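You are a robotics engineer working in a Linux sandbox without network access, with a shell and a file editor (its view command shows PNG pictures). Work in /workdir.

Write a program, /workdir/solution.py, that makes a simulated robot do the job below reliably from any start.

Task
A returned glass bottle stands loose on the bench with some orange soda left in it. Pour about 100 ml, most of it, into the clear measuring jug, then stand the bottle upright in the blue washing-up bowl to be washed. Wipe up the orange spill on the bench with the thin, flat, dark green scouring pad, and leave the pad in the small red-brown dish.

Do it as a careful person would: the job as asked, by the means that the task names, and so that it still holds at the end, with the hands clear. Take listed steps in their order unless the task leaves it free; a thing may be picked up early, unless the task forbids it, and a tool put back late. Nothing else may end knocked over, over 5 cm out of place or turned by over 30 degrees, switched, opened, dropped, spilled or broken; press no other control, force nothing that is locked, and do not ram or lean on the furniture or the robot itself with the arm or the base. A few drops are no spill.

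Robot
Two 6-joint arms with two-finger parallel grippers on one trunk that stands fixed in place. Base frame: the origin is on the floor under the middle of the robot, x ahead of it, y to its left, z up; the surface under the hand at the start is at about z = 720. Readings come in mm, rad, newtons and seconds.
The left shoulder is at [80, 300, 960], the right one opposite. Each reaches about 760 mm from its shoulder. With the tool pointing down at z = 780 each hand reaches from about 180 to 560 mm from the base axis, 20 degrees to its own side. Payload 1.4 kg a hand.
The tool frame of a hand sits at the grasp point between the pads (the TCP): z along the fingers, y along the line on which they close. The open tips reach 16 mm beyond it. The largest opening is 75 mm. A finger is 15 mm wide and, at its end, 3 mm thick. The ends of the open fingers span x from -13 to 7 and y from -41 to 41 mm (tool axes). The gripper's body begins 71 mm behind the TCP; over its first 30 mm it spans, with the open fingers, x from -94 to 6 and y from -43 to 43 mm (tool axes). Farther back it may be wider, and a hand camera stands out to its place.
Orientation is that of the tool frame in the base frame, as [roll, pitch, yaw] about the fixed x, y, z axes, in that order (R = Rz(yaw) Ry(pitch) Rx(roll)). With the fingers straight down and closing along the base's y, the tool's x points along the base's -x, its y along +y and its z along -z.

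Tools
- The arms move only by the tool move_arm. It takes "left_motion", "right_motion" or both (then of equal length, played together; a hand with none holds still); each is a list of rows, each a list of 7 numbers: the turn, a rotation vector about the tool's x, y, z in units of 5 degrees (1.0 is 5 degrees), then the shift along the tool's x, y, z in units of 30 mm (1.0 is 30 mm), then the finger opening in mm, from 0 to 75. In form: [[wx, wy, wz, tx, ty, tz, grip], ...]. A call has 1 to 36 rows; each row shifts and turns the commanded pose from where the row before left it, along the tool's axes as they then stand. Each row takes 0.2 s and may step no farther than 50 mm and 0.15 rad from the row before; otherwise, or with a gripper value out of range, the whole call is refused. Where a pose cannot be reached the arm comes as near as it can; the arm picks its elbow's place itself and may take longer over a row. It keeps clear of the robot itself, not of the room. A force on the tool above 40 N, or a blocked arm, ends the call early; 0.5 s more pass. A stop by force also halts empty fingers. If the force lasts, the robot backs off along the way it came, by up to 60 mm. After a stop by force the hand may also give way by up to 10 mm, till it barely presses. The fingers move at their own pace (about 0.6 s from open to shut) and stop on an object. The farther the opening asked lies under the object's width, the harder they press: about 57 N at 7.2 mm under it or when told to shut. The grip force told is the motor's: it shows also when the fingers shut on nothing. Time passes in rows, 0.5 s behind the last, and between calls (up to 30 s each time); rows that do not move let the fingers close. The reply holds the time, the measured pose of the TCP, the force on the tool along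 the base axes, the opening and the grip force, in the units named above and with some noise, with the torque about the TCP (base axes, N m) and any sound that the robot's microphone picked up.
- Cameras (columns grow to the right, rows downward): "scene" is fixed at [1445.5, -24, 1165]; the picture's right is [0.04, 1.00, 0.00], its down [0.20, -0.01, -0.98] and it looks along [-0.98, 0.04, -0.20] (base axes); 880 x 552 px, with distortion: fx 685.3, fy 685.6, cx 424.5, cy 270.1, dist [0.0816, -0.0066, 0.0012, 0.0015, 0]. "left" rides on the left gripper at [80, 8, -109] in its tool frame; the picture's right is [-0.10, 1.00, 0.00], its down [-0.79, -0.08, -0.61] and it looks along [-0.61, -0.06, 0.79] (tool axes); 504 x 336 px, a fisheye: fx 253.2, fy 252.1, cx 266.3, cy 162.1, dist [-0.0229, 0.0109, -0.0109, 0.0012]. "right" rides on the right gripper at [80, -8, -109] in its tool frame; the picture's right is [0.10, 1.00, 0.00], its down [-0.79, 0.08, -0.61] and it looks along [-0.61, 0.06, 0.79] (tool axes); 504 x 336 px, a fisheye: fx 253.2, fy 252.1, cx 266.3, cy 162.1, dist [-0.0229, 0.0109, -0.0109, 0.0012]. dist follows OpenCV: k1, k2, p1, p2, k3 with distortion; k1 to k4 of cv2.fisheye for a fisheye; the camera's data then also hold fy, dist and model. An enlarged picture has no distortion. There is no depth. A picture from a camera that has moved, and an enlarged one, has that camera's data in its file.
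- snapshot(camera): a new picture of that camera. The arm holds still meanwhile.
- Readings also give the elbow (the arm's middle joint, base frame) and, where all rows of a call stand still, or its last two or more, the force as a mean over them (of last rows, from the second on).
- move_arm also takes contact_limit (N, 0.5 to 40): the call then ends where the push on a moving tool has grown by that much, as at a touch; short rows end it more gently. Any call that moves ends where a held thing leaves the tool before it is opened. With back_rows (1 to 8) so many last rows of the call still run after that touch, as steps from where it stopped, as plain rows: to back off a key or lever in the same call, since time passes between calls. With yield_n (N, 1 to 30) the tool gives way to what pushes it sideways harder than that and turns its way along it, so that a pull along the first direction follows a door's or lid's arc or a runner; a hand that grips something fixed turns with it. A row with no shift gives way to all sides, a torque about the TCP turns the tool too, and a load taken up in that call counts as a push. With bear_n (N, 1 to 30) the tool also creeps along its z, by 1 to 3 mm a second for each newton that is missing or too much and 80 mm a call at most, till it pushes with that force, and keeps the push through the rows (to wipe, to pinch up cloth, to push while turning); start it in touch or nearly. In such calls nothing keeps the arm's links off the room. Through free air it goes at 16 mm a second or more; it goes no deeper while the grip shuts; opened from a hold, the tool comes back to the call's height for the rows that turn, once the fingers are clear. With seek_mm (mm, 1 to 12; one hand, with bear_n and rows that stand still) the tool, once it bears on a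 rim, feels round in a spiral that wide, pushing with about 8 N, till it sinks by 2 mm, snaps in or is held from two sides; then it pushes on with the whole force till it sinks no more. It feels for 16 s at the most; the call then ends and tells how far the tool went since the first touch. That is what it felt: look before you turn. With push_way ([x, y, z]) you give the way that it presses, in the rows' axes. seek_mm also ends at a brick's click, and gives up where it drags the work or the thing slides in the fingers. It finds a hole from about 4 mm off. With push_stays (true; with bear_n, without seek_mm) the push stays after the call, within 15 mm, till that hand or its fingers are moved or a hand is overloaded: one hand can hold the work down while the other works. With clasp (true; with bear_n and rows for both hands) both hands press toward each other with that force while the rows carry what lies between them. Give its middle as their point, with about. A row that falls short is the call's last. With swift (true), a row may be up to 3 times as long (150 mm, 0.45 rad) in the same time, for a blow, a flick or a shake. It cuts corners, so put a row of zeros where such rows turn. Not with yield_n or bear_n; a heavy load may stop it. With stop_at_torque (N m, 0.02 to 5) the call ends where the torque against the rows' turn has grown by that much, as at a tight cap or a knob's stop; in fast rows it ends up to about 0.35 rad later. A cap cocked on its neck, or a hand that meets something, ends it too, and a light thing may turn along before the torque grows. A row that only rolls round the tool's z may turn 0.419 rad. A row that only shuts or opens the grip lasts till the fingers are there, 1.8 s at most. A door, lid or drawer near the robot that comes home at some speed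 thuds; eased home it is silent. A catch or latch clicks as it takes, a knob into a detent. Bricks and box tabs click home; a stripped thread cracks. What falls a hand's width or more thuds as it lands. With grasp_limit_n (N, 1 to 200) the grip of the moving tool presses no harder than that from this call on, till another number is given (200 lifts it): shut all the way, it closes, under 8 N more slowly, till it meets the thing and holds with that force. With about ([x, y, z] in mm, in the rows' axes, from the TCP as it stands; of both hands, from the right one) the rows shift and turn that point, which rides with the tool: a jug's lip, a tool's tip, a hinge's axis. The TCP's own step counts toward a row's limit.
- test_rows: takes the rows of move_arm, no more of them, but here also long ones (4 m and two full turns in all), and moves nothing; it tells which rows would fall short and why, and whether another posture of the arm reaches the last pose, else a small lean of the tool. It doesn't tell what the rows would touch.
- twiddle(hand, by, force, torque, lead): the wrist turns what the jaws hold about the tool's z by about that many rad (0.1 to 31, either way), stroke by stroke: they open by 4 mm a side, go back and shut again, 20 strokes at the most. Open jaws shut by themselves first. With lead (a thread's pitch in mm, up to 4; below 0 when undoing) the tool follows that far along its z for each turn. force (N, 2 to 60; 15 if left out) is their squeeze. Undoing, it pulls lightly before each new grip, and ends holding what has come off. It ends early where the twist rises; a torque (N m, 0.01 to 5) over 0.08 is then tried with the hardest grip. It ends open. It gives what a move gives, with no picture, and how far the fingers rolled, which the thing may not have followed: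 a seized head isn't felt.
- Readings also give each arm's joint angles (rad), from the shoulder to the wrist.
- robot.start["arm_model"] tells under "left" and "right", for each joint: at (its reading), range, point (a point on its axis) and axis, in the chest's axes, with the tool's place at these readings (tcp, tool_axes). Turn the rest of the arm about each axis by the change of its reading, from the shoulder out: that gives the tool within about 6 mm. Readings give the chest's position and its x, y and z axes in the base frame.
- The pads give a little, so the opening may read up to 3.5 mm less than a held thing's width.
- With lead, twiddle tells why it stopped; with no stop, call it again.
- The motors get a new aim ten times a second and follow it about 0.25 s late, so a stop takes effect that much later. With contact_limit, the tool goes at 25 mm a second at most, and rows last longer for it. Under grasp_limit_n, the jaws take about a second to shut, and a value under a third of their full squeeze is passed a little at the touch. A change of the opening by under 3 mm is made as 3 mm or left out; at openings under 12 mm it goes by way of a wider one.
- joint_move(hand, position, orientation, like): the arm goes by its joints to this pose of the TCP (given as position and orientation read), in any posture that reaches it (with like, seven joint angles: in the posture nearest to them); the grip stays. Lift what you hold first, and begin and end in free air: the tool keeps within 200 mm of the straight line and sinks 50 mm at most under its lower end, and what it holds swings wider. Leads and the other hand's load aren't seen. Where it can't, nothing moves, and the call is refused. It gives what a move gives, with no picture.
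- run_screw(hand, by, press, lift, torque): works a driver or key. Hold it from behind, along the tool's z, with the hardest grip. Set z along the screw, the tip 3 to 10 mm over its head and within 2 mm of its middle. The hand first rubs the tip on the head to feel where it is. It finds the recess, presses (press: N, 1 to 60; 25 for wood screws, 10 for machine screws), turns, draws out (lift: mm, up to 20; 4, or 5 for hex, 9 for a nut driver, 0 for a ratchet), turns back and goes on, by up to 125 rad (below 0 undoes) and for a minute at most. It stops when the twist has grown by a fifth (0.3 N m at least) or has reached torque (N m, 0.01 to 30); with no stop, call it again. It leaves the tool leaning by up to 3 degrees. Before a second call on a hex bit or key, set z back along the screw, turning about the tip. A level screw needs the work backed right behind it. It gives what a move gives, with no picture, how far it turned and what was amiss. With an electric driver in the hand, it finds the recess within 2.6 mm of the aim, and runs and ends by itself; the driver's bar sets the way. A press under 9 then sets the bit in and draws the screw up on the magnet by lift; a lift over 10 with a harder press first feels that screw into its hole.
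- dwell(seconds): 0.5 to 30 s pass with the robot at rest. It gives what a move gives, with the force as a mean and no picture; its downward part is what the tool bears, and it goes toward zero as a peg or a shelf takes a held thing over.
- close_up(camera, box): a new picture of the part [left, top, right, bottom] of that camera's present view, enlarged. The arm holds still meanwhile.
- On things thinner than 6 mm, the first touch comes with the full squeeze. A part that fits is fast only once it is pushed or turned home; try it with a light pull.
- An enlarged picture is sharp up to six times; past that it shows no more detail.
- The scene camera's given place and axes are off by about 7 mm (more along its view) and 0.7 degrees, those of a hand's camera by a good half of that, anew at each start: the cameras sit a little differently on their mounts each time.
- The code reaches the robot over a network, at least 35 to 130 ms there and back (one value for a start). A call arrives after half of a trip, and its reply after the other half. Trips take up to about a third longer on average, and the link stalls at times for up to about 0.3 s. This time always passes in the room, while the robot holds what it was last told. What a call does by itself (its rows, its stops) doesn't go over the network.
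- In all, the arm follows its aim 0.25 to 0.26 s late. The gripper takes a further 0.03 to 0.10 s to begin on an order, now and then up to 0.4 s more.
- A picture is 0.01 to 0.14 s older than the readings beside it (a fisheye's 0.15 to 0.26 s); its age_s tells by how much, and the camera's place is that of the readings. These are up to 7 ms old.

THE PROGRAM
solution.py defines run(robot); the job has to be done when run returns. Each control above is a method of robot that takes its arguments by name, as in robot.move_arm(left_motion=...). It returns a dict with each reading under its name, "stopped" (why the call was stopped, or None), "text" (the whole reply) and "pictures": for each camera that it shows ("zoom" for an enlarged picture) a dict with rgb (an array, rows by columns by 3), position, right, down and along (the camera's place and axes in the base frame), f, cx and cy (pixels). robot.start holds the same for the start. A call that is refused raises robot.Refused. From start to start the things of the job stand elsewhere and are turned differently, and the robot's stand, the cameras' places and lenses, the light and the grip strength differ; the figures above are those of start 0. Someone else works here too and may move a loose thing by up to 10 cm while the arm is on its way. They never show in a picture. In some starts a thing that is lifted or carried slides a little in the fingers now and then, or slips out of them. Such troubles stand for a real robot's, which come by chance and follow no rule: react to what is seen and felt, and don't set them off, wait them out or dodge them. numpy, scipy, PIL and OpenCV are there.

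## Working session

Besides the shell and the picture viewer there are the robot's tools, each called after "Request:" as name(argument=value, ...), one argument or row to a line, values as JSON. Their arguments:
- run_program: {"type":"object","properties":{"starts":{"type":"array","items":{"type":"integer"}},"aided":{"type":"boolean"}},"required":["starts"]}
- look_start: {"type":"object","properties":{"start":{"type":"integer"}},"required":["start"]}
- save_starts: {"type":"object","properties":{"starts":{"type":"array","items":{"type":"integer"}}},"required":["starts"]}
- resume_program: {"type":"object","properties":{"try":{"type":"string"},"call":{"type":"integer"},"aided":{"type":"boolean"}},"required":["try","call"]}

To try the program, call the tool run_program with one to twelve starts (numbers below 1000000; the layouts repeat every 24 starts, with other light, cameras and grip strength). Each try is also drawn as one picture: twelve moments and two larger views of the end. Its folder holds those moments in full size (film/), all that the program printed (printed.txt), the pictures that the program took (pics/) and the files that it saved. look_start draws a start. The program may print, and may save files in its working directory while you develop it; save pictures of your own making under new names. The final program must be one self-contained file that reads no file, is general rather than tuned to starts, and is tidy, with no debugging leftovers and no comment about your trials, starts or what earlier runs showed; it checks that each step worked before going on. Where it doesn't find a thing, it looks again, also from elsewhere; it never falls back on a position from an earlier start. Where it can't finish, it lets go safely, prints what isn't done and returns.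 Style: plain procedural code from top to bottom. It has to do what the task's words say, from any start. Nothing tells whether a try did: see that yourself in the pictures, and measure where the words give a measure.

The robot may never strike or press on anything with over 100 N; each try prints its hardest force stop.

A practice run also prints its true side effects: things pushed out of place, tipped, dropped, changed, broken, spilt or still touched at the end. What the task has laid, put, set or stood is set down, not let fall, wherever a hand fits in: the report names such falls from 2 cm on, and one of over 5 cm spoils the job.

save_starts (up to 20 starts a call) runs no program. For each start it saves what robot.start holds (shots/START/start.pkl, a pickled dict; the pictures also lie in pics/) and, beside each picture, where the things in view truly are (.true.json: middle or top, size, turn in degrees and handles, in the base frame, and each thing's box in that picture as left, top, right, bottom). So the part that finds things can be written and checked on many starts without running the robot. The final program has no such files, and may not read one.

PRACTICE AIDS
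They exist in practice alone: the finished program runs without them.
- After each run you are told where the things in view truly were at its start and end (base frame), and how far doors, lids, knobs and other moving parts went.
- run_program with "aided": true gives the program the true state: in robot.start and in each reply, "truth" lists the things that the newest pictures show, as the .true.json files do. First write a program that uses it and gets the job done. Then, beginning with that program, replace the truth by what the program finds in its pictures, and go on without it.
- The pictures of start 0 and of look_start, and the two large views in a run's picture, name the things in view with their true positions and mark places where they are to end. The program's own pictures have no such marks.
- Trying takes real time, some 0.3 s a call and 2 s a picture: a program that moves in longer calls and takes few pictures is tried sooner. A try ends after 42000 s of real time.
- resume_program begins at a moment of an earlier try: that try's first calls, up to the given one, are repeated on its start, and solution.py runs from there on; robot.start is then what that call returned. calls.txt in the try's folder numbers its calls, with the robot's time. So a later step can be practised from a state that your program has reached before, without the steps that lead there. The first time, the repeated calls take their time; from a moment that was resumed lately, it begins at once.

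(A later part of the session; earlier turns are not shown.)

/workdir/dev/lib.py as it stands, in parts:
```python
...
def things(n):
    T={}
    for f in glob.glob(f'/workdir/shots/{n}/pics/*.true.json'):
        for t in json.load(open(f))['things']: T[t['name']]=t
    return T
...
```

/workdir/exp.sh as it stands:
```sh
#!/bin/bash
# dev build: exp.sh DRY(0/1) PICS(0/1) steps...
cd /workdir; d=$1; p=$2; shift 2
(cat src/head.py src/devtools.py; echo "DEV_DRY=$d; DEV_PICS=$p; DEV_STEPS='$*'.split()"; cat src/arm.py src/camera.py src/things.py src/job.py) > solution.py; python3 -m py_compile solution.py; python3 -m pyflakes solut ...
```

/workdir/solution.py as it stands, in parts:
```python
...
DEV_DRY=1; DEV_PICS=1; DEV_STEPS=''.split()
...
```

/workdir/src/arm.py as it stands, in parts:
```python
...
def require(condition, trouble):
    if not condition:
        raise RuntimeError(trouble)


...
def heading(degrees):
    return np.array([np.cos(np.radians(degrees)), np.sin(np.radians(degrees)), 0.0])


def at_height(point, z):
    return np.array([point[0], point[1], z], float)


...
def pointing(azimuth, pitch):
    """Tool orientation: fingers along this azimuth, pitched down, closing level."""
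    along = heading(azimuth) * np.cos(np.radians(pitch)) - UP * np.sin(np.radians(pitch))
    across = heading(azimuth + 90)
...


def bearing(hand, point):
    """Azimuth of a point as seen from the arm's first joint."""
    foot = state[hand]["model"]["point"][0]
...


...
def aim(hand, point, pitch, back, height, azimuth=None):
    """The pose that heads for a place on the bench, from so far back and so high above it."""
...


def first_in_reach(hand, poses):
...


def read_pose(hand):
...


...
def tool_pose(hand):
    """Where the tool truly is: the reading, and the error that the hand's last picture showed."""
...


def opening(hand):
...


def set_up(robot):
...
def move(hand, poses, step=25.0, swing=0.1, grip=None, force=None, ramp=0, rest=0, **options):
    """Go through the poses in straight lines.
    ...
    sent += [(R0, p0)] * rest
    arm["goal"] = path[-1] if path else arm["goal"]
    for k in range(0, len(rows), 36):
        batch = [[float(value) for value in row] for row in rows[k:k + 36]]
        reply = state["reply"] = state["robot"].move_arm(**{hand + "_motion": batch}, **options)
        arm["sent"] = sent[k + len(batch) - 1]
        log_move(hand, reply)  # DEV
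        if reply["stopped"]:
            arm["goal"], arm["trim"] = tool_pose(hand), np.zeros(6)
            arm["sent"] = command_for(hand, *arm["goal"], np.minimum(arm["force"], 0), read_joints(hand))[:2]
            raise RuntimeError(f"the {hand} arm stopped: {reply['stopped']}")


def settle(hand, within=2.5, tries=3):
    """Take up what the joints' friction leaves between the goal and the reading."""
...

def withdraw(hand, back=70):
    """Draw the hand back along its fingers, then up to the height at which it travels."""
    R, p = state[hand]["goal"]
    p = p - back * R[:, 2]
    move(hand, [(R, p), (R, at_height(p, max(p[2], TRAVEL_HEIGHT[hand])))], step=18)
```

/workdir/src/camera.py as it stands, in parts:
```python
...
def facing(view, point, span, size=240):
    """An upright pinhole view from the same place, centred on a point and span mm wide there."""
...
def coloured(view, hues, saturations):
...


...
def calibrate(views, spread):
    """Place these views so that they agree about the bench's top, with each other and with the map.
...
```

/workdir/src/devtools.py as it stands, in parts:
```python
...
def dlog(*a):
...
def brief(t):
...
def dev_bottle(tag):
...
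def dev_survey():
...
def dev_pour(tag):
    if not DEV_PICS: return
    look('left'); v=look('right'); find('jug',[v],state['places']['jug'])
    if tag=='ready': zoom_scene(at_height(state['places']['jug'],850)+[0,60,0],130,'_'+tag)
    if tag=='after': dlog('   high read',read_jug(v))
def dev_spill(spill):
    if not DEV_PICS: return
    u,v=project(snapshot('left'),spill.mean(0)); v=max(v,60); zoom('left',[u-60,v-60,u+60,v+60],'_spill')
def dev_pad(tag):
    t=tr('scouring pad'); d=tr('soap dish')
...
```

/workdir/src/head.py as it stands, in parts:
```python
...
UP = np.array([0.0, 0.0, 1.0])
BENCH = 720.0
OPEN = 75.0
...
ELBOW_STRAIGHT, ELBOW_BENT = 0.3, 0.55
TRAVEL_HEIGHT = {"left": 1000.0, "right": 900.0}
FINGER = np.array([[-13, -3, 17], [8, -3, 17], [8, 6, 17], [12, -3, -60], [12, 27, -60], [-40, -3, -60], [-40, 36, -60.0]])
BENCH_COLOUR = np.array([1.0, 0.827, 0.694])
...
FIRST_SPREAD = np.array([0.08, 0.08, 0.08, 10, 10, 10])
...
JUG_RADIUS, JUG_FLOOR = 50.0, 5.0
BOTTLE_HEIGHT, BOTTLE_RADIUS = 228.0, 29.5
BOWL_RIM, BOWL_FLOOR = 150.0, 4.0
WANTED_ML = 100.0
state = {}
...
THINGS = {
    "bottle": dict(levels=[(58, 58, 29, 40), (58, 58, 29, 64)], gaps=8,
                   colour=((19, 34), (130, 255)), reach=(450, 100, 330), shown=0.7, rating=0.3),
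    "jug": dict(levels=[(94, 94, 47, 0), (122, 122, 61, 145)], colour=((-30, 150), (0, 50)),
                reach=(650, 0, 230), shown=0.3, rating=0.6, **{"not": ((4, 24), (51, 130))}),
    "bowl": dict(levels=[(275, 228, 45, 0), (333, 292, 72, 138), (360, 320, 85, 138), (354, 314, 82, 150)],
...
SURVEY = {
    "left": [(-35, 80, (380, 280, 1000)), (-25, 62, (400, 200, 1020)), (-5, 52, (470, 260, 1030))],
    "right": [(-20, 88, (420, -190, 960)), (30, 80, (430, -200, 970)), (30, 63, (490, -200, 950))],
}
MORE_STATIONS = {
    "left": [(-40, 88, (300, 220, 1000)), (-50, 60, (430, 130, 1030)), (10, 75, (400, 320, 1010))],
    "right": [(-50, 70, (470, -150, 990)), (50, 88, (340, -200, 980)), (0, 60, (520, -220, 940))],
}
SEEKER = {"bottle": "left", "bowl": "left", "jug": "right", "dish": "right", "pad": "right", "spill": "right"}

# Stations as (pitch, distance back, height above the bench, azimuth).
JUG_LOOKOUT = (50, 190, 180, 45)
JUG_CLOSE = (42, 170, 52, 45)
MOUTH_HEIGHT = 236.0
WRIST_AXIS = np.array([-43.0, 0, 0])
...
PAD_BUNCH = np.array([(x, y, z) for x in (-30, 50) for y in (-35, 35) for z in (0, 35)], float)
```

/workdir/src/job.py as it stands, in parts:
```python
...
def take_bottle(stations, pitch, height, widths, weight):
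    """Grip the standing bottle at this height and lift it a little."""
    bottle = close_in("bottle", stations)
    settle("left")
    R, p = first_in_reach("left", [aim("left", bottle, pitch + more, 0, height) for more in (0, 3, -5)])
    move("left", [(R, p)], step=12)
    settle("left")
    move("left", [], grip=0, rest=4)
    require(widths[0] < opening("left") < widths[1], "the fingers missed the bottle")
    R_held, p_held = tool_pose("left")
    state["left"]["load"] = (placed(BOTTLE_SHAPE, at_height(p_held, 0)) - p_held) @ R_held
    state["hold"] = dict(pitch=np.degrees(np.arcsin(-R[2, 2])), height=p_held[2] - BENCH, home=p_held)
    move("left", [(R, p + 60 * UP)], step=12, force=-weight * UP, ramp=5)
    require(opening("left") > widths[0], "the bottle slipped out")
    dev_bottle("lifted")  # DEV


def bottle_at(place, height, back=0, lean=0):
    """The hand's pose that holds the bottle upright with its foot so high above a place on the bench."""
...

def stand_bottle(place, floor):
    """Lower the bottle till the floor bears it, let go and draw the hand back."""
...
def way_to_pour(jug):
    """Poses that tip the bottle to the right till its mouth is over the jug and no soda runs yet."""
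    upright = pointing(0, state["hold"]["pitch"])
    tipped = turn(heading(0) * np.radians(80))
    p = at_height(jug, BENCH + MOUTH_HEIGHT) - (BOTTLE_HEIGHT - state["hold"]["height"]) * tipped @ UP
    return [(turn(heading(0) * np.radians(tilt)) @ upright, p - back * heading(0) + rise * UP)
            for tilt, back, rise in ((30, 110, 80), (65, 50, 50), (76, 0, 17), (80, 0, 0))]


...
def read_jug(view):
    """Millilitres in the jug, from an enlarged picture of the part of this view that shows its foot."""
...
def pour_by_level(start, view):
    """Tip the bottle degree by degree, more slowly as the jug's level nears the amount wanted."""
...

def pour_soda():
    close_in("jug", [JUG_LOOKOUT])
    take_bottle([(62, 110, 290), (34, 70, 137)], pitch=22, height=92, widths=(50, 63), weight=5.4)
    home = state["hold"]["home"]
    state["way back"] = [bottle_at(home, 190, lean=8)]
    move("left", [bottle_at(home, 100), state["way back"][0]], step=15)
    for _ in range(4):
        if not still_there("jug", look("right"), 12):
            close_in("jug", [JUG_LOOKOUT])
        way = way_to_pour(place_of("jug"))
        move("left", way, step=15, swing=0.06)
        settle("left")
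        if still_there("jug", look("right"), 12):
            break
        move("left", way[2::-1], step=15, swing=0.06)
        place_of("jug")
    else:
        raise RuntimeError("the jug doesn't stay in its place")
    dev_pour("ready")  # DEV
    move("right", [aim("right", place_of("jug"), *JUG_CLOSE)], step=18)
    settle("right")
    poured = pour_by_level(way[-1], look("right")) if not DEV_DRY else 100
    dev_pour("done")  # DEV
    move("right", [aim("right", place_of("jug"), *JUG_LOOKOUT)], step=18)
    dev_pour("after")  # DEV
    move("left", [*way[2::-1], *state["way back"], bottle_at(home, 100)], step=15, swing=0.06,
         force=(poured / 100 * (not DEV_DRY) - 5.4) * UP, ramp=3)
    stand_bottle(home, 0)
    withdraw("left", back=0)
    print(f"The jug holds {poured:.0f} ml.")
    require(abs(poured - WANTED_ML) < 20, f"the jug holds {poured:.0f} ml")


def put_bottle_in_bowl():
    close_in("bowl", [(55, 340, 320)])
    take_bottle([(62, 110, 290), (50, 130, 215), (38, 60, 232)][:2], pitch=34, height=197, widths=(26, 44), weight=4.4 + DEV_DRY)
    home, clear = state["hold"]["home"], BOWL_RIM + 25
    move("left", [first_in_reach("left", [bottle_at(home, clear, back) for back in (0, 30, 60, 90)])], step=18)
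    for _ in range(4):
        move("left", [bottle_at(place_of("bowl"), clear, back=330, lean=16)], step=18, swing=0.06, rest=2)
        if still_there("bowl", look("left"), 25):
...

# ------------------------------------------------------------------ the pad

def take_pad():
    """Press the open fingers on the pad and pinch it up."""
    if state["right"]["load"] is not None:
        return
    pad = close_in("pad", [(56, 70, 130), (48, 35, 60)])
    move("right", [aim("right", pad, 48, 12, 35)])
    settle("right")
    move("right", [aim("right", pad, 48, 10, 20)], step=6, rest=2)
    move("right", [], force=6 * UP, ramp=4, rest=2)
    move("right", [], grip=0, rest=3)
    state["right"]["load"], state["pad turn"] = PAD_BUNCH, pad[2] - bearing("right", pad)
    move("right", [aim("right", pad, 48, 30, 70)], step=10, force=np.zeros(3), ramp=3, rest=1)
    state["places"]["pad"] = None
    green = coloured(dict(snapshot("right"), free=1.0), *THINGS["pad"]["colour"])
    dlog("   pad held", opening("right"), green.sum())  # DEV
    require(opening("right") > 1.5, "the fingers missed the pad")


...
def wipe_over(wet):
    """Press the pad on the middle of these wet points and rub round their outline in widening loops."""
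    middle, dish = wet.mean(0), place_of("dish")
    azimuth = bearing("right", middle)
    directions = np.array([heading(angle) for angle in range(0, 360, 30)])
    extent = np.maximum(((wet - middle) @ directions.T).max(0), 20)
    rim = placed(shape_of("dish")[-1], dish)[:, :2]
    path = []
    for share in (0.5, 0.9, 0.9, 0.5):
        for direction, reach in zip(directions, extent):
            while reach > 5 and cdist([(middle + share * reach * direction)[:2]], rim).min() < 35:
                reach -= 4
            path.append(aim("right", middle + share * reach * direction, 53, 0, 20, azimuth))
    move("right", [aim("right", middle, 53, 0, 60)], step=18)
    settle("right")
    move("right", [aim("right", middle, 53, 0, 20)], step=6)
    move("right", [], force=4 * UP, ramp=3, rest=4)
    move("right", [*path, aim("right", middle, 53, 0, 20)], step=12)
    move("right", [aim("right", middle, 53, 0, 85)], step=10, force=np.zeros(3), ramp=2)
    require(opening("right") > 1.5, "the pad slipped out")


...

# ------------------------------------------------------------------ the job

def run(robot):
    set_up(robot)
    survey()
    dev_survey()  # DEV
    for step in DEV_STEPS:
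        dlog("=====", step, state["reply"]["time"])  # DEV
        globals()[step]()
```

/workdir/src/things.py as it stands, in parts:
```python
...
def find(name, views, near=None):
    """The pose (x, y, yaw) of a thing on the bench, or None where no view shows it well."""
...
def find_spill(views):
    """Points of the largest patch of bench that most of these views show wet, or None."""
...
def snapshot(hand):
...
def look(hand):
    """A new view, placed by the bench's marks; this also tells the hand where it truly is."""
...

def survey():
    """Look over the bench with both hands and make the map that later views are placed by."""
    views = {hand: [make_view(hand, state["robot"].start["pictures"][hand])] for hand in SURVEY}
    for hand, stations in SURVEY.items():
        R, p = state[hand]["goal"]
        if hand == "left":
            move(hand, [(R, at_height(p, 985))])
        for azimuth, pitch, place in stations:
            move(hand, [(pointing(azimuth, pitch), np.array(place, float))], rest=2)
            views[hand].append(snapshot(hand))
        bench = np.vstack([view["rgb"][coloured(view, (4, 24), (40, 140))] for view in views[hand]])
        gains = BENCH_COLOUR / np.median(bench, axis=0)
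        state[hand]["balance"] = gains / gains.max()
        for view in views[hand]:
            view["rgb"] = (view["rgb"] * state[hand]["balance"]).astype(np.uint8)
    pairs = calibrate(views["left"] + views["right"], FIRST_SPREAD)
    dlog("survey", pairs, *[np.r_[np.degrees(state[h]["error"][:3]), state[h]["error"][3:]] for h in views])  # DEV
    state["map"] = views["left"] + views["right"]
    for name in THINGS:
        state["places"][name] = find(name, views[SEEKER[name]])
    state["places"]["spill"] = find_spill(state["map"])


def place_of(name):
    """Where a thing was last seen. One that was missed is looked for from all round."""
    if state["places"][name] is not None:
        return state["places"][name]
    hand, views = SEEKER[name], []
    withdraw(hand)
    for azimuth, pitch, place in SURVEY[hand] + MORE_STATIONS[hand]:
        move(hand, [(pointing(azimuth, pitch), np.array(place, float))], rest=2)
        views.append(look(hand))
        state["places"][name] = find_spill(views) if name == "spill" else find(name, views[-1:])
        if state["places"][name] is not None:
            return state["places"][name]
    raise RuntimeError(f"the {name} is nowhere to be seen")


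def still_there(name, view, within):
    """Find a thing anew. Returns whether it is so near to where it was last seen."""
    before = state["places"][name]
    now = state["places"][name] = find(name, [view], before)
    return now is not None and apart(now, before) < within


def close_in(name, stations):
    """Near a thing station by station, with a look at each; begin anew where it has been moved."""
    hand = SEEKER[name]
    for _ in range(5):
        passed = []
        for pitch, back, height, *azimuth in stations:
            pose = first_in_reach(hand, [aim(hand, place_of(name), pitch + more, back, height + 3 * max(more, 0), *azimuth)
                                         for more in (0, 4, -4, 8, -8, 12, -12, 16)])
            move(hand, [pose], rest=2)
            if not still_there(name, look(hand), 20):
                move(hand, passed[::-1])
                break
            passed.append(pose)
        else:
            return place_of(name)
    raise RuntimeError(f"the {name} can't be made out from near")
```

View /workdir/dev/m.png

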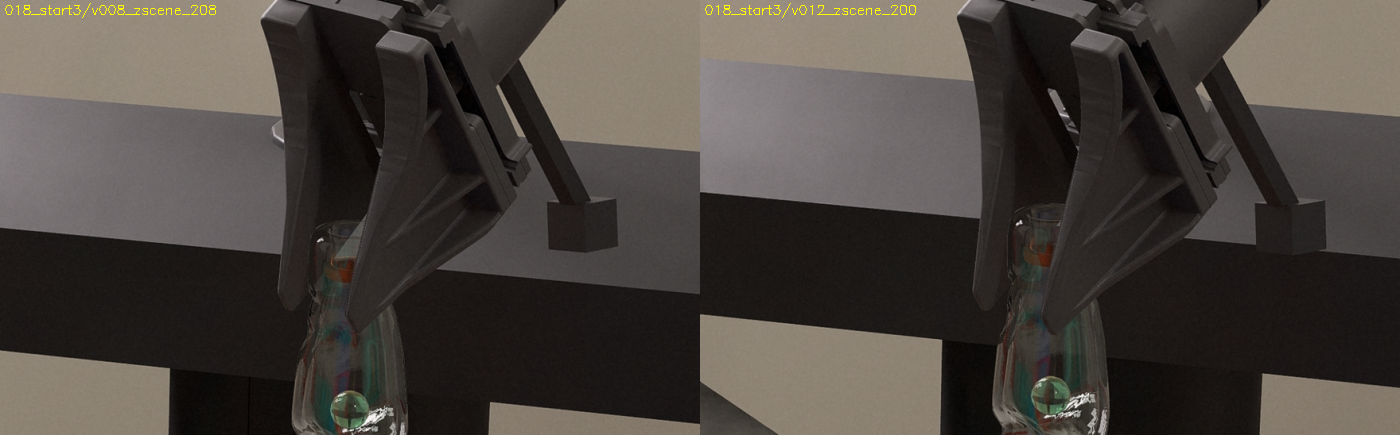

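```bash
cd /workdir
python3 - <<'E'
s=open('src/arm.py').read()
s=s.replace('''            arm["goal"], arm["trim"] = tool_pose(hand), np.zeros(6)
''','''            if "left the tool" in reply["stopped"]:
                arm["load"], arm["force"] = None, np.zeros(3)
            arm["goal"], arm["trim"] = tool_pose(hand), np.zeros(6)
''')
s=s.replace('''def withdraw(hand, back=70):''','''def go_to_station(hand, azimuth, pitch, place):
    move(hand, [(pointing(azimuth, pitch), np.array(place, float))], rest=2)


def withdraw(hand, back=70):''')
open('src/arm.py','w').write(s)

s=open('src/things.py').read()
a=s.index('def survey():'); b=s.index('def still_there')
s=s[:a]+'''def survey():
    """Look over the bench with both hands, make the map that later views are placed by and find the things."""
    views = []
    for hand, stations in SURVEY.items():
        state[hand]["balance"] = 1.0
        own = [snapshot(hand)]
        withdraw(hand, back=0)
        for station in stations:
            go_to_station(hand, *station)
            own.append(snapshot(hand))
        bench = np.vstack([view["rgb"][coloured(view, (4, 24), (40, 140))] for view in own])
        require(len(bench) > 1000, "the bench can't be seen")
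        gains = BENCH_COLOUR / np.median(bench, axis=0)
        state[hand]["balance"] = gains / gains.max()
        for view in own:
            view["rgb"] = (view["rgb"] * state[hand]["balance"]).astype(np.uint8)
        views += own
    pairs = calibrate(views, FIRST_SPREAD)
    dlog("survey", pairs, *[np.r_[np.degrees(state[h]["error"][:3]), state[h]["error"][3:]] for h in SURVEY])  # DEV
    state["map"] = views
    for name in THINGS:
        state["places"][name] = find(name, views)
    state["places"]["spill"] = find_spill(views)
    dev_survey()  # DEV


def place_of(name):
    """Where a thing was last seen. One that was missed is looked for from all round."""
    if state["places"][name] is not None:
        return state["places"][name]
    hand, views = hand_for(name), []
    withdraw(hand)
    for station in SURVEY[hand] + MORE_STATIONS[hand]:
        go_to_station(hand, *station)
        views.append(look(hand))
        state["places"][name] = find_spill(views) if name == "spill" else find(name, views[-1:])
        if state["places"][name] is not None:
            return state["places"][name]
    raise RuntimeError(f"the {name} is nowhere to be seen")


def hand_for(name):
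    """The hand whose camera looks for a thing; one that holds something sees little."""
    return "left" if name == "bottle" or state["right"]["load"] is not None else "right"


'''+s[b:]
s=s.replace("hand = SEEKER[name]\n","hand = hand_for(name)\n")
open('src/things.py','w').write(s)

s=open('src/head.py').read()
s=s.replace('''SEEKER = {"bottle": "left", "bowl": "left", "jug": "right", "dish": "right", "pad": "right", "spill": "right"}
''','')
s=s.replace('''"right": [(-20, 88, (420, -190, 960)), (30, 80, (430, -200, 970)), (30, 63, (490, -200, 950))],''','''"right": [(-20, 88, (420, -190, 960)), (30, 63, (490, -200, 950)), (30, 80, (430, -200, 970))],''')
s=s.replace('''(0, 60, (520, -220, 940))],''','''(50, 48, (500, -130, 1000))],''')
s=s.replace('''(-50, 60, (430, 130, 1030))''','''(-85, 58, (450, 90, 1000))''')
s=s.replace('''TRAVEL_HEIGHT = {"left": 1000.0, "right": 900.0}''','''TRAVEL_HEIGHT = {"left": 990.0, "right": 880.0}''')
open('src/head.py','w').write(s)

s=open('src/job.py').read()
a=s.index('def pour_soda'); b=s.index('# ------------------------------------------------------------------ the pad')
s=s[:a]+'''def pour_soda():
    place_of("jug")
    go_to_station("right", *SURVEY["right"][-1])
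    take_bottle([(62, 110, 290), (34, 70, 137)], pitch=22, height=92, widths=(50, 63), weight=BOTTLE_WEIGHT + 1)
    home, error = state["hold"]["home"], state["left"]["error"]
    lifted = [bottle_at(home, 100), bottle_at(home, 190, lean=8)]
    move("left", lifted, step=15)
    for _ in range(4):
        way = way_to_pour(close_in("jug", [JUG_LOOKOUT]))
        move("left", way, step=15, swing=0.06)
        settle("left")
        move("right", [aim("right", place_of("jug"), *JUG_CLOSE)], step=18)
        settle("right")
        view = look("right")
        if still_there("jug", view, 15):
            break
        move("left", way[2::-1], step=15, swing=0.06)
        withdraw("right", back=20)
    else:
        raise RuntimeError("the jug doesn't stay in its place")
    dev_pour("ready")  # DEV
    poured = pour_by_level(way[-1], view) if not DEV_DRY else 100
    dev_pour("done")  # DEV
    move("left", way[2::-1], step=15, swing=0.06, force=-(BOTTLE_WEIGHT + DEV_DRY) * UP, ramp=3)
    withdraw("right", back=20)
    go_to_station("right", *SURVEY["right"][-1])
    state["left"]["error"] = error  # DEV
    move("left", lifted[::-1], step=15, swing=0.06)
    stand_bottle(home, 0)
    withdraw("left", back=0)
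    require(abs(poured - WANTED_ML) < 20, f"the jug holds {poured:.0f} ml")
    print(f"The jug holds {poured:.0f} ml.")


def put_bottle_in_bowl():
    place_of("bowl")
    go_to_station("right", *SURVEY["right"][-1])
    take_bottle([(62, 110, 290), (50, 130, 215)], pitch=35, height=188, widths=(28, 46), weight=BOTTLE_WEIGHT + DEV_DRY)
    home, clear = state["hold"]["home"], BOWL_RIM + 30
    move("left", [first_in_reach("left", [bottle_at(home, clear, back) for back in (0, 30, 60, 90)])], step=15)
    for _ in range(4):
        bowl = place_of("bowl")
        spot = at_height(bowl, 0) - 85 * heading(bearing("left", bowl))
        move("left", [bottle_at(spot, clear, back=165)], step=12, swing=0.04)
        settle("left", within=6)
        dev_bottle("before rim")  # DEV
        go_to_station("right", *MORE_STATIONS["right"][-1])
        if not still_there("bowl", look("right"), 25):
            continue
        spot = at_height(place_of("bowl"), 0) - 85 * heading(bearing("left", place_of("bowl")))
        move("left", [bottle_at(spot, clear, back=55)], step=12, rest=1)
        dev_bottle("over bowl")  # DEV
        if still_there("bowl", look("right"), 15):
            break
    else:
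        raise RuntimeError("the bowl doesn't stay in its place")
    move("left", [bottle_at(spot, 80, back=15)], step=12)
    stand_bottle(spot, BOWL_FLOOR)
    withdraw("left", back=50)
    move("left", [aim("left", spot, 55, 200, 320)], rest=2)
    seal = facing(look("left"), at_height(state["places"]["bottle"], BENCH + BOWL_FLOOR + SEAL_HEIGHT), 50)
    dlog("   seal", coloured(seal, (5, 20), (120, 255)).mean()); dev_bottle("end")  # DEV
    require(coloured(seal, (5, 20), (120, 255)).mean() > 0.03, "the bottle doesn't stand upright in the bowl")


'''+s[b:]
a=s.index('# ------------------------------------------------------------------ the job')
s=s[:a]+'''# ------------------------------------------------------------------ the job

def recover():
    """After a trouble: stand a held bottle back on the bench, open the empty hands and take both clear."""
    if state["left"]["load"] is not None:
        home, (R, p) = state["hold"]["home"], state["left"]["goal"]
        R_home, p_home = bottle_at(home, BOWL_RIM + 45)
        move("left", [(R_home, at_height(p, p_home[2])), (R_home, p_home)], step=12, swing=0.05)
        stand_bottle(home, 0)
    for hand in ("left", "right"):
        arm = state[hand]
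        move(hand, [], grip=OPEN if arm["load"] is None else None, force=np.zeros(3), ramp=1, rest=3)
        withdraw(hand)
        arm["sent"], arm["goal"], arm["trim"] = read_pose(hand), tool_pose(hand), np.zeros(6)


def lay_pad_down():
    if state["right"]["load"] is not None:
        move("right", [aim("right", state["hold"]["home"], 48, 10, height) for height in (90, 22)], step=12)
        move("right", [], grip=OPEN, rest=3)
        state["right"]["load"] = None
        withdraw("right")


def went_well(step):
    try:
        step()
    except (RuntimeError, state["robot"].Refused) as trouble:
        print(f"Trouble in {step.__name__}: {trouble}.")
        dlog("TROUBLE", step.__name__, trouble)  # DEV
        return False
    return True


def run(robot):
    set_up(robot)
    steps = [(survey, "look over the bench"),
             (pour_soda, "pour about 100 ml into the jug"),
             (put_bottle_in_bowl, "stand the bottle in the bowl"),
             (wipe_spill, "wipe up the spill"),
             (put_pad_in_dish, "leave the pad in the dish")]
    steps = [s for s in steps if s[0].__name__ in DEV_STEPS + ["survey"]]  # DEV
    for k, (step, _) in enumerate(steps):
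        for _ in range(4):
            dlog("=====", step.__name__, state["reply"]["time"])  # DEV
            if went_well(step):
                break
            went_well(recover) or went_well(recover)
        else:
            went_well(lay_pad_down)
            print("Not done: " + "; ".join(words for _, words in steps[k:]) + ".")
            return
    print("The job is done.")
'''
s=s.replace('''    state["right"]["load"], state["pad turn"] = PAD_BUNCH, pad[2] - bearing("right", pad)
''','''    state["right"]["load"], state["hold"] = PAD_BUNCH, dict(home=pad, turn=pad[2] - bearing("right", pad))
''').replace('state["pad turn"]','state["hold"]["turn"]')
s=s.replace('''    require(opening("right") > 1.5, "the fingers missed the pad")
''','''    check_pad_held()
''').replace('''    require(opening("right") > 1.5, "the pad slipped out")
''','''    check_pad_held()
''').replace('''def take_pad():''','''def check_pad_held():
    if opening("right") < 1.5:
        state["right"]["load"] = None
        raise RuntimeError("the fingers don't hold the pad")


def take_pad():''')
s=s.replace('''    require(opening("left") > widths[0], "the bottle slipped out")
''','''    if opening("left") < widths[0]:
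        state["left"]["load"] = None
        raise RuntimeError("the bottle slipped out")
''')
s=s.replace('''    state["places"]["pad"] = None
    green = coloured(dict(snapshot("right"), free=1.0), *THINGS["pad"]["colour"])
    dlog("   pad held", opening("right"), green.sum())  # DEV
''','''    dlog("   pad held", opening("right"))  # DEV
''')
s=s.replace("p = at_height(jug, BENCH + MOUTH_HEIGHT) - ","p = at_height(jug, BENCH) + MOUTH_OVER_JUG - ")
open('src/job.py','w').write(s)
s=open('src/head.py').read()
s=s.replace("MOUTH_HEIGHT = 236.0","MOUTH_OVER_JUG = np.array([4.0, 8.0, 236.0])").replace("BOTTLE_HEIGHT, BOTTLE_RADIUS = 228.0, 29.5","BOTTLE_HEIGHT, SEAL_HEIGHT, BOTTLE_WEIGHT = 228.0, 207.0, 4.4")
open('src/head.py','w').write(s)
s=open('src/devtools.py').read()
s=s.replace("""    look('left'); v=look('right'); find('jug',[v],state['places']['jug'])
""","""    snapshot('left')
""").replace("""    if tag=='after': dlog('   high read',read_jug(v))
""","")
open('src/devtools.py','w').write(s)
E
./exp.sh 1 1 pour_soda put_bottle_in_bowl wipe_spill put_pad_in_dish
```

```text
(no output)
```

Request:
run_program(
  starts=[2,1],
  aided=true,
)

```text
start 2: the program ran to its end; ended at 316 s after 195 calls; force stops 0; side effects: none; picture: runs/019_start2/film.png
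truly, at the start (base frame, mm): spare bottle middle [494.0, 117.0, 834.0], turned -132.0 degrees; measuring jug middle [676.0, -73.0, 792.0], turned 43.0 degrees; washing up bowl middle [806.0, 170.0, 795.0], turned -45.0 degrees; scouring pad middle [689.0, -245.0, 723.0], its own corners [[714.0, -169.0, 723.0], [614.0, -245.0, 723.0], [663.0, -319.0, 725.0], [762.0, -244.0, 723.0]], 100% lying open; soap dish middle [408.0, -301.0, 735.0], turned 146.0 degrees; clean bottle middle [388.0, -526.0, 842.0], turned 83.0 degrees; clean bottle middle [325.0, -559.0, 842.0], turned -36.0 degrees; marble opener middle [258.0, -498.0, 729.0], turned -176.0 degrees; clean bottle middle [421.0, -588.0, 842.0], turned 111.0 degrees; clean bottle middle [359.0, -620.0, 842.0], turned -13.0 degrees; clean bottle middle [454.0, -649.0, 842.0], turned 124.0 degrees; clean bottle middle [394.0, -682.0, 842.0], turned -57.0 degrees; clean bottle middle [487.0, -708.0, 842.0], turned 122.0 degrees; clean bottle middle [331.0, -714.0, 842.0], turned -65.0 degrees; clean bottle crate middle [379.0, -729.0, 895.0], turned -61.0 degrees; clean bottle middle [425.0, -743.0, 842.0], turned -14.0 degrees
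truly, at the end (base frame, mm): spare bottle middle [729.0, 180.0, 838.0], turned -118.0 degrees; measuring jug middle [676.0, -73.0, 792.0], turned 43.0 degrees; washing up bowl middle [806.0, 170.0, 795.0], turned -45.0 degrees; scouring pad middle [696.0, -257.0, 732.0], its own corners [[749.0, -216.0, 723.0], [658.0, -256.0, 723.0], [662.0, -273.0, 722.0], [741.0, -304.0, 723.0]], 60% lying open; soap dish middle [408.0, -301.0, 735.0], turned 146.0 degrees; clean bottle middle [421.0, -588.0, 842.0], turned 111.0 degrees; rinse tub middle [976.0, -488.0, 825.0], turned -148.0 degrees; clean bottle middle [325.0, -559.0, 842.0], turned -36.0 degrees; clean bottle middle [454.0, -649.0, 842.0], turned 124.0 degrees
The jug holds 100 ml.
Trouble in put_pad_in_dish: the dish is nowhere to be seen.
Trouble in put_pad_in_dish: the dish is nowhere to be seen.
Trouble in put_pad_in_dish: the dish is nowhere to be seen.
Trouble in put_pad_in_dish: the dish is nowhere to be seen.
Not done: leave the pad in the dish.

start 1: the program ran to its end; ended at 235 s after 152 calls; force stops 0; side effects: none; picture: runs/019_start1/film.png
truly, at the start (base frame, mm): spare bottle middle [474.0, 231.0, 834.0], turned -23.0 degrees; measuring jug middle [710.0, 67.0, 792.0], turned -45.0 degrees; washing up bowl middle [806.0, 311.0, 795.0], turned -45.0 degrees; scouring pad middle [689.0, -104.0, 723.0], its own corners [[714.0, -28.0, 723.0], [614.0, -103.0, 723.0], [663.0, -177.0, 725.0], [762.0, -102.0, 723.0]], 100% lying open; soap dish middle [409.0, -170.0, 735.0], turned 61.0 degrees; clean bottle middle [388.0, -384.0, 842.0], turned 83.0 degrees; clean bottle middle [421.0, -447.0, 842.0], turned 111.0 degrees; clean bottle middle [325.0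, -418.0, 842.0], turned -36.0 degrees; clean bottle middle [454.0, -508.0, 842.0], turned 124.0 degrees; clean bottle middle [394.0, -541.0, 842.0], turned -57.0 degrees; clean bottle middle [487.0, -566.0, 842.0], turned 122.0 degrees; marble opener middle [258.0, -357.0, 729.0], turned -176.0 degrees; clean bottle middle [425.0, -601.0, 842.0], turned -14.0 degrees; clean bottle crate middle [379.0, -588.0, 895.0], turned -61.0 degrees; clean bottle middle [521.0, -628.0, 842.0], turned 99.0 degrees; clean bottle middle [364.0, -634.0, 842.0], turned -26.0 degrees
truly, at the end (base frame, mm): spare bottle middle [727.0, 321.0, 838.0], turned -2.0 degrees; measuring jug middle [710.0, 67.0, 792.0], turned -45.0 degrees; washing up bowl middle [806.0, 311.0, 795.0], turned -45.0 degrees; scouring pad middle [689.0, -104.0, 723.0], its own corners [[714.0, -28.0, 723.0], [614.0, -103.0, 723.0], [663.0, -177.0, 725.0], [762.0, -102.0, 723.0]], 100% lying open; soap dish middle [409.0, -170.0, 735.0], turned 61.0 degrees; clean bottle middle [388.0, -384.0, 842.0], turned 83.0 degrees; clean bottle middle [325.0, -418.0, 842.0], turned -36.0 degrees; clean bottle middle [421.0, -447.0, 842.0], turned 111.0 degrees; clean bottle middle [359.0, -479.0, 842.0], turned -13.0 degrees; clean bottle middle [454.0, -508.0, 842.0], turned 124.0 degrees; marble opener middle [258.0, -357.0, 729.0], turned -176.0 degrees; clean bottle middle [394.0, -541.0, 842.0], turned -57.0 degrees; clean bottle middle [487.0, -566.0, 842.0], turned 122.0 degrees; clean bottle crate middle [379.0, -588.0, 895.0], turned -61.0 degrees
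Trouble in pour_soda: the left arm stopped: stopped in row 10 (left hand): the held thing left the tool; the commanded pose is now the measured one.
The jug holds 100 ml.
Trouble in put_bottle_in_bowl: the bottle doesn't stand upright in the bowl.
Trouble in put_bottle_in_bowl: the bottle is nowhere to be seen.
Trouble in put_bottle_in_bowl: the bottle is nowhere to be seen.
Trouble in put_bottle_in_bowl: the bottle is nowhere to be seen.
Not done: stand the bottle in the bowl; wipe up the spill; leave the pad in the dish.
```

```bash
cd /workdir; cat > brief.sh <<'E'
#!/bin/bash
# brief.sh dir [from-pattern] : log without plain moves and looks
awk -v p="${2:-=====}" 'f||$0~p{f=1;print}' $1/dev.txt | grep -vE "pic v|^t=.*[^]] *\[?[0-9. ,-]*\]? tilt [0-9]+ yaw [-0-9.]+ *$|^   look" | grep -vE "^t=" | sed -E 's/ +/ /g; s/\.0\b//g; s/foot.top//; s/(\.[0-9])[0-9]/\1/g' | cut -c1-${3:-130}
E
chmod +x brief.sh; ./brief.sh runs/019_start2 "===== pour" | head -75; echo; ./brief.sh runs/019_start1 "===== pour" | head -45; grep -n -B3 "left the tool" runs/019_start1/dev.txt | head -5 | cut -c1-260
```

```text
===== pour_soda 15.9
 find bottle [497.3 114.5 0. ] 0.3 true [494. 117.] -132
 find bottle [497.9 114.6 0. ] 0.7 true [494. 117.] -132
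 BOTTLE lifted [495, 119, 887] tilt 1  [772, 1001] in tool [-16.0 2.9 -14.1]
 find jug [667.9 -87.0 0. ] 0.9 true [662.4 -85.6] 43
 find jug [669.9 -84.9 0. ] 0.9 true [662.4 -85.6] 43
 BOTTLE over floor [493, 118, 849] tilt 1  [735, 963] in tool [ -8.6 1.9 -11.9]
 BOTTLE on floor [497, 117, 834] tilt 1  [720, 948] in tool [-11.7 2.3 -10.8]
 BOTTLE let go [498, 117, 834] tilt 0  [720, 948] in tool [-18.6 2.6 -9.9]
===== put_bottle_in_bowl 76.8
 find bottle [501.0 114.5 0. ] 0.3 true [498. 117.] -131
 find bottle [502.0 113.9 0. ] 0.7 true [498. 117.] -131
 BOTTLE lifted [497, 118, 882] tilt 1  [767, 996] in tool [67.2 1.0 37.1]
 BOTTLE before rim [560, 205, 1009] tilt 0  [895, 1123] in tool [68.9 -0.1 39.7]
 find bowl [815.1 160.9 132.5 ] 0.8 true [806. 170.] -45
 BOTTLE over bowl [666, 189, 995] tilt 0  [881, 1110] in tool [69.4 -0.4 41.3 ]
 find bowl [815.1 169.4 141.6] 0.8 true [806. 170.] -45
 BOTTLE over floor [721, 182, 843] tilt 2  [728, 958] in tool [70.7 2.9 41.4]
 BOTTLE on floor [729, 180, 838] tilt 0  [724, 952] in tool [67.7 2.8 39.6]
 BOTTLE let go [729, 180, 838] tilt 0  [724, 952] in tool [51.4 3.1 38.7]
 seal 0.0873263888888889
 BOTTLE end [729, 180, 838] tilt 0  [724, 952] in tool [-45.2 4.2 278.3]
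===== wipe_spill 121.2
 find dish [ 408.7 -306.3 -31.6] 0.5 true [ 408. -301.] 146
 spill 5156 [ 484.1 -130.1 720. ] now 5108 [ 483.5 -130.9 720. ]
 find pad [ 688.4 -250.9 36.5] 0.9 true [ 689. -245.] None
 find pad [ 688.8 -250.0 216.1] 0.9 true [ 689. -245.] None
 pad held 3.4
 wet 0 1
===== put_pad_in_dish 176.4
 find dish None 0.5 true [ 408. -301.] 146
 find dish None 0.5 true [ 408. -301.] 146
 find dish None 0.5 true [ 408. -301.] 146
 find dish None 0.5 true [ 408. -301.] 146
 find dish None 0.5 true [ 408. -301.] 146
 find dish None 0.5 true [ 408. -301.] 146
 find dish None 0.5 true [ 408. -301.] 146
TROUBLE put_pad_in_dish the dish is nowhere to be seen
===== put_pad_in_dish 207.8
 find dish [ 411.5 -304.7 -37.9] 0.6 true [ 408. -301.] 146
 find dish None 0.5 true [ 408. -301.] 146
 find dish None 0.5 true [ 408. -301.] 146
 find dish None 0.5 true [ 408. -301.] 146
 find dish None 0.5 true [ 408. -301.] 146
 find dish None 0.5 true [ 408. -301.] 146
 find dish None 0.5 true [ 408. -301.] 146
 find dish None 0.5 true [ 408. -301.] 146
TROUBLE put_pad_in_dish the dish is nowhere to be seen
===== put_pad_in_dish 240.2
 find dish [ 410.6 -305.8 -36.9] 0.6 true [ 408. -301.] 146
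 find dish None 0.5 true [ 408. -301.] 146
 find dish None 0.5 true [ 408. -301.] 146
 find dish None 0.5 true [ 408. -301.] 146
 find dish None 0.5 true [ 408. -301.] 146
 find dish None 0.5 true [ 408. -301.] 146
 find dish None 0.5 true [ 408. -301.] 146
 find dish None 0.5 true [ 408. -301.] 146
TROUBLE put_pad_in_dish the dish is nowhere to be seen
===== put_pad_in_dish 272.5
 find dish [ 411.2 -304.0 142.9] 0.6 true [ 408. -301.] 146
 find dish None 0.5 true [ 408. -301.] 146
 find dish None 0.5 true [ 408. -301.] 146
 find dish None 0.5 true [ 408. -301.] 146
 find dish None 0.5 true [ 408. -301.] 146
 find dish None 0.5 true [ 408. -301.] 146
 find dish None 0.5 true [ 408. -301.] 146
 find dish None 0.5 true [ 408. -301.] 146
TROUBLE put_pad_in_dish the dish is nowhere to be seen

===== pour_soda 16.4
 find bottle [476.1 235.2 0. ] 0.7 true [474. 231.] -23
 find bottle [476.8 235.1 0. ] 0.9 true [474. 231.] -23
TROUBLE pour_soda the left arm stopped: stopped in row 10 (left hand): the held thing left the tool; the commanded pose is now the
===== pour_soda 42.5
 find bottle [474.7 241.1 0. ] 0.7 true [472. 236.] -21
 find bottle [475.6 240.7 0. ] 0.9 true [472. 236.] -21
 BOTTLE lifted [472, 243, 889] tilt 1  [774, 1003] in tool [-16.5 1.0 -12.3]
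 find jug [705.9 83.5 0. ] 0.9 true [696.9 80.0] -45
 find jug [706.9 84.6 0. ] 0.9 true [696.9 80.0] -45
 BOTTLE over floor [469, 241, 856] tilt 0  [742, 971] in tool [-13.5 0.6 -14.5]
 BOTTLE on floor [470, 241, 834] tilt 0  [720, 948] in tool [-16.2 2.3 -14.2]
 BOTTLE let go [471, 241, 834] tilt 0  [720, 948] in tool [-19.9 2.0 -13.2]
===== put_bottle_in_bowl 100.8
 find bottle [473.1 245.9 0. ] 0.8 true [471. 241.] -10
 find bottle [473.7 245.8 0. ] 0.8 true [471. 241.] -10
 BOTTLE lifted [471, 250, 885] tilt 2  [770, 1001] in tool [66.0 0.0 38.5]
 BOTTLE before rim [561, 314, 1018] tilt 2  [902, 1133] in tool [64.6 2.3 37.5]
 find bowl [815.6 317.9 127.9] 0.8 true [806. 311.] -45
 BOTTLE over bowl [668, 323, 1012] tilt 3  [896, 1127] in tool [65.2 4.2 39.1]
 find bowl [812.5 322.9 131.6] 0.8 true [806. 311.] -45
 BOTTLE over floor [725, 325, 858] tilt 3  [742, 974] in tool [66.9 8.8 38.8]
 BOTTLE on floor [729, 325, 839] tilt 2  [724, 954] in tool [66.8 9.6 37.3]
 BOTTLE let go [727, 321, 838] tilt 0  [724, 952] in tool [63.2 6.9 38.3]
 seal 0.0734375
 BOTTLE end [727, 321, 838] tilt 0  [724, 952] in tool [-45.1 -3.6 278.3 ]
TROUBLE put_bottle_in_bowl the bottle doesn't stand upright in the bowl
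===== put_bottle_in_bowl 149.6
 find bottle None 0.3 true [727. 321.] -2
 find bottle None 0.3 true [727. 321.] -2
 find bottle None 0.3 true [727. 321.] -2
 find bottle None 0.3 true [727. 321.] -2
 find bottle None 0.3 true [727. 321.] -2
 find bottle None 0.3 true [727. 321.] -2
 find bottle None 0.3 true [727. 321.] -2
TROUBLE put_bottle_in_bowl the bottle is nowhere to be seen
===== put_bottle_in_bowl 180.4
 find bottle None 0.3 true [727. 321.] -2
 find bottle None 0.3 true [727. 321.] -2
 find bottle None 0.3 true [727. 321.] -2
 find bottle None 0.3 true [727. 321.] -2
 find bottle None 0.3 true [727. 321.] -2
 find bottle None 0.3 true [727. 321.] -2
TROUBLE put_bottle_in_bowl the bottle is nowhere to be seen
===== put_bottle_in_bowl 207.6
37-t=29.5 l p=470 234 813 err=-6 -1 1 / -0.3 0.2 0.0 j4=0.014 q3=2.62 F=-3 0 4 w=75.2  [474.0, 231.0, 834.0] tilt 0 yaw -23.0  
38-t=30.5 l p=479 235 813 err=2 0 1 / -0.3 -0.3 -0.0 j4=0.008 q3=2.59 F=-4 0 3 w=75.2  [474.0, 231.0, 834.0] tilt 0 yaw -23.0  
39-t=32.1 l p=479 234 813 err=2 -1 1 / -0.2 -0.3 -0.6 j4=0.005 q3=2.59 F=-2 -2 2 w=58.0  [474.0, 235.0, 834.0] tilt 0 yaw -23.0  
40:t=35.5 l p=501 231 911 err=24 -4 39 / -1.4 -9.1 -0.3 j4=-0.007 q3=2.54 F=-0 0 0 w=32.8 ['stopped in row 10 (left hand): the held thing left the tool; the commanded pose is now the measured one'] [472.0, 237.0, 834.0] tilt 0 yaw -21.0  
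41:TROUBLE pour_soda the left arm stopped: stopped in row 10 (left hand): the held thing left the tool; the commanded pose is now the measured one
```

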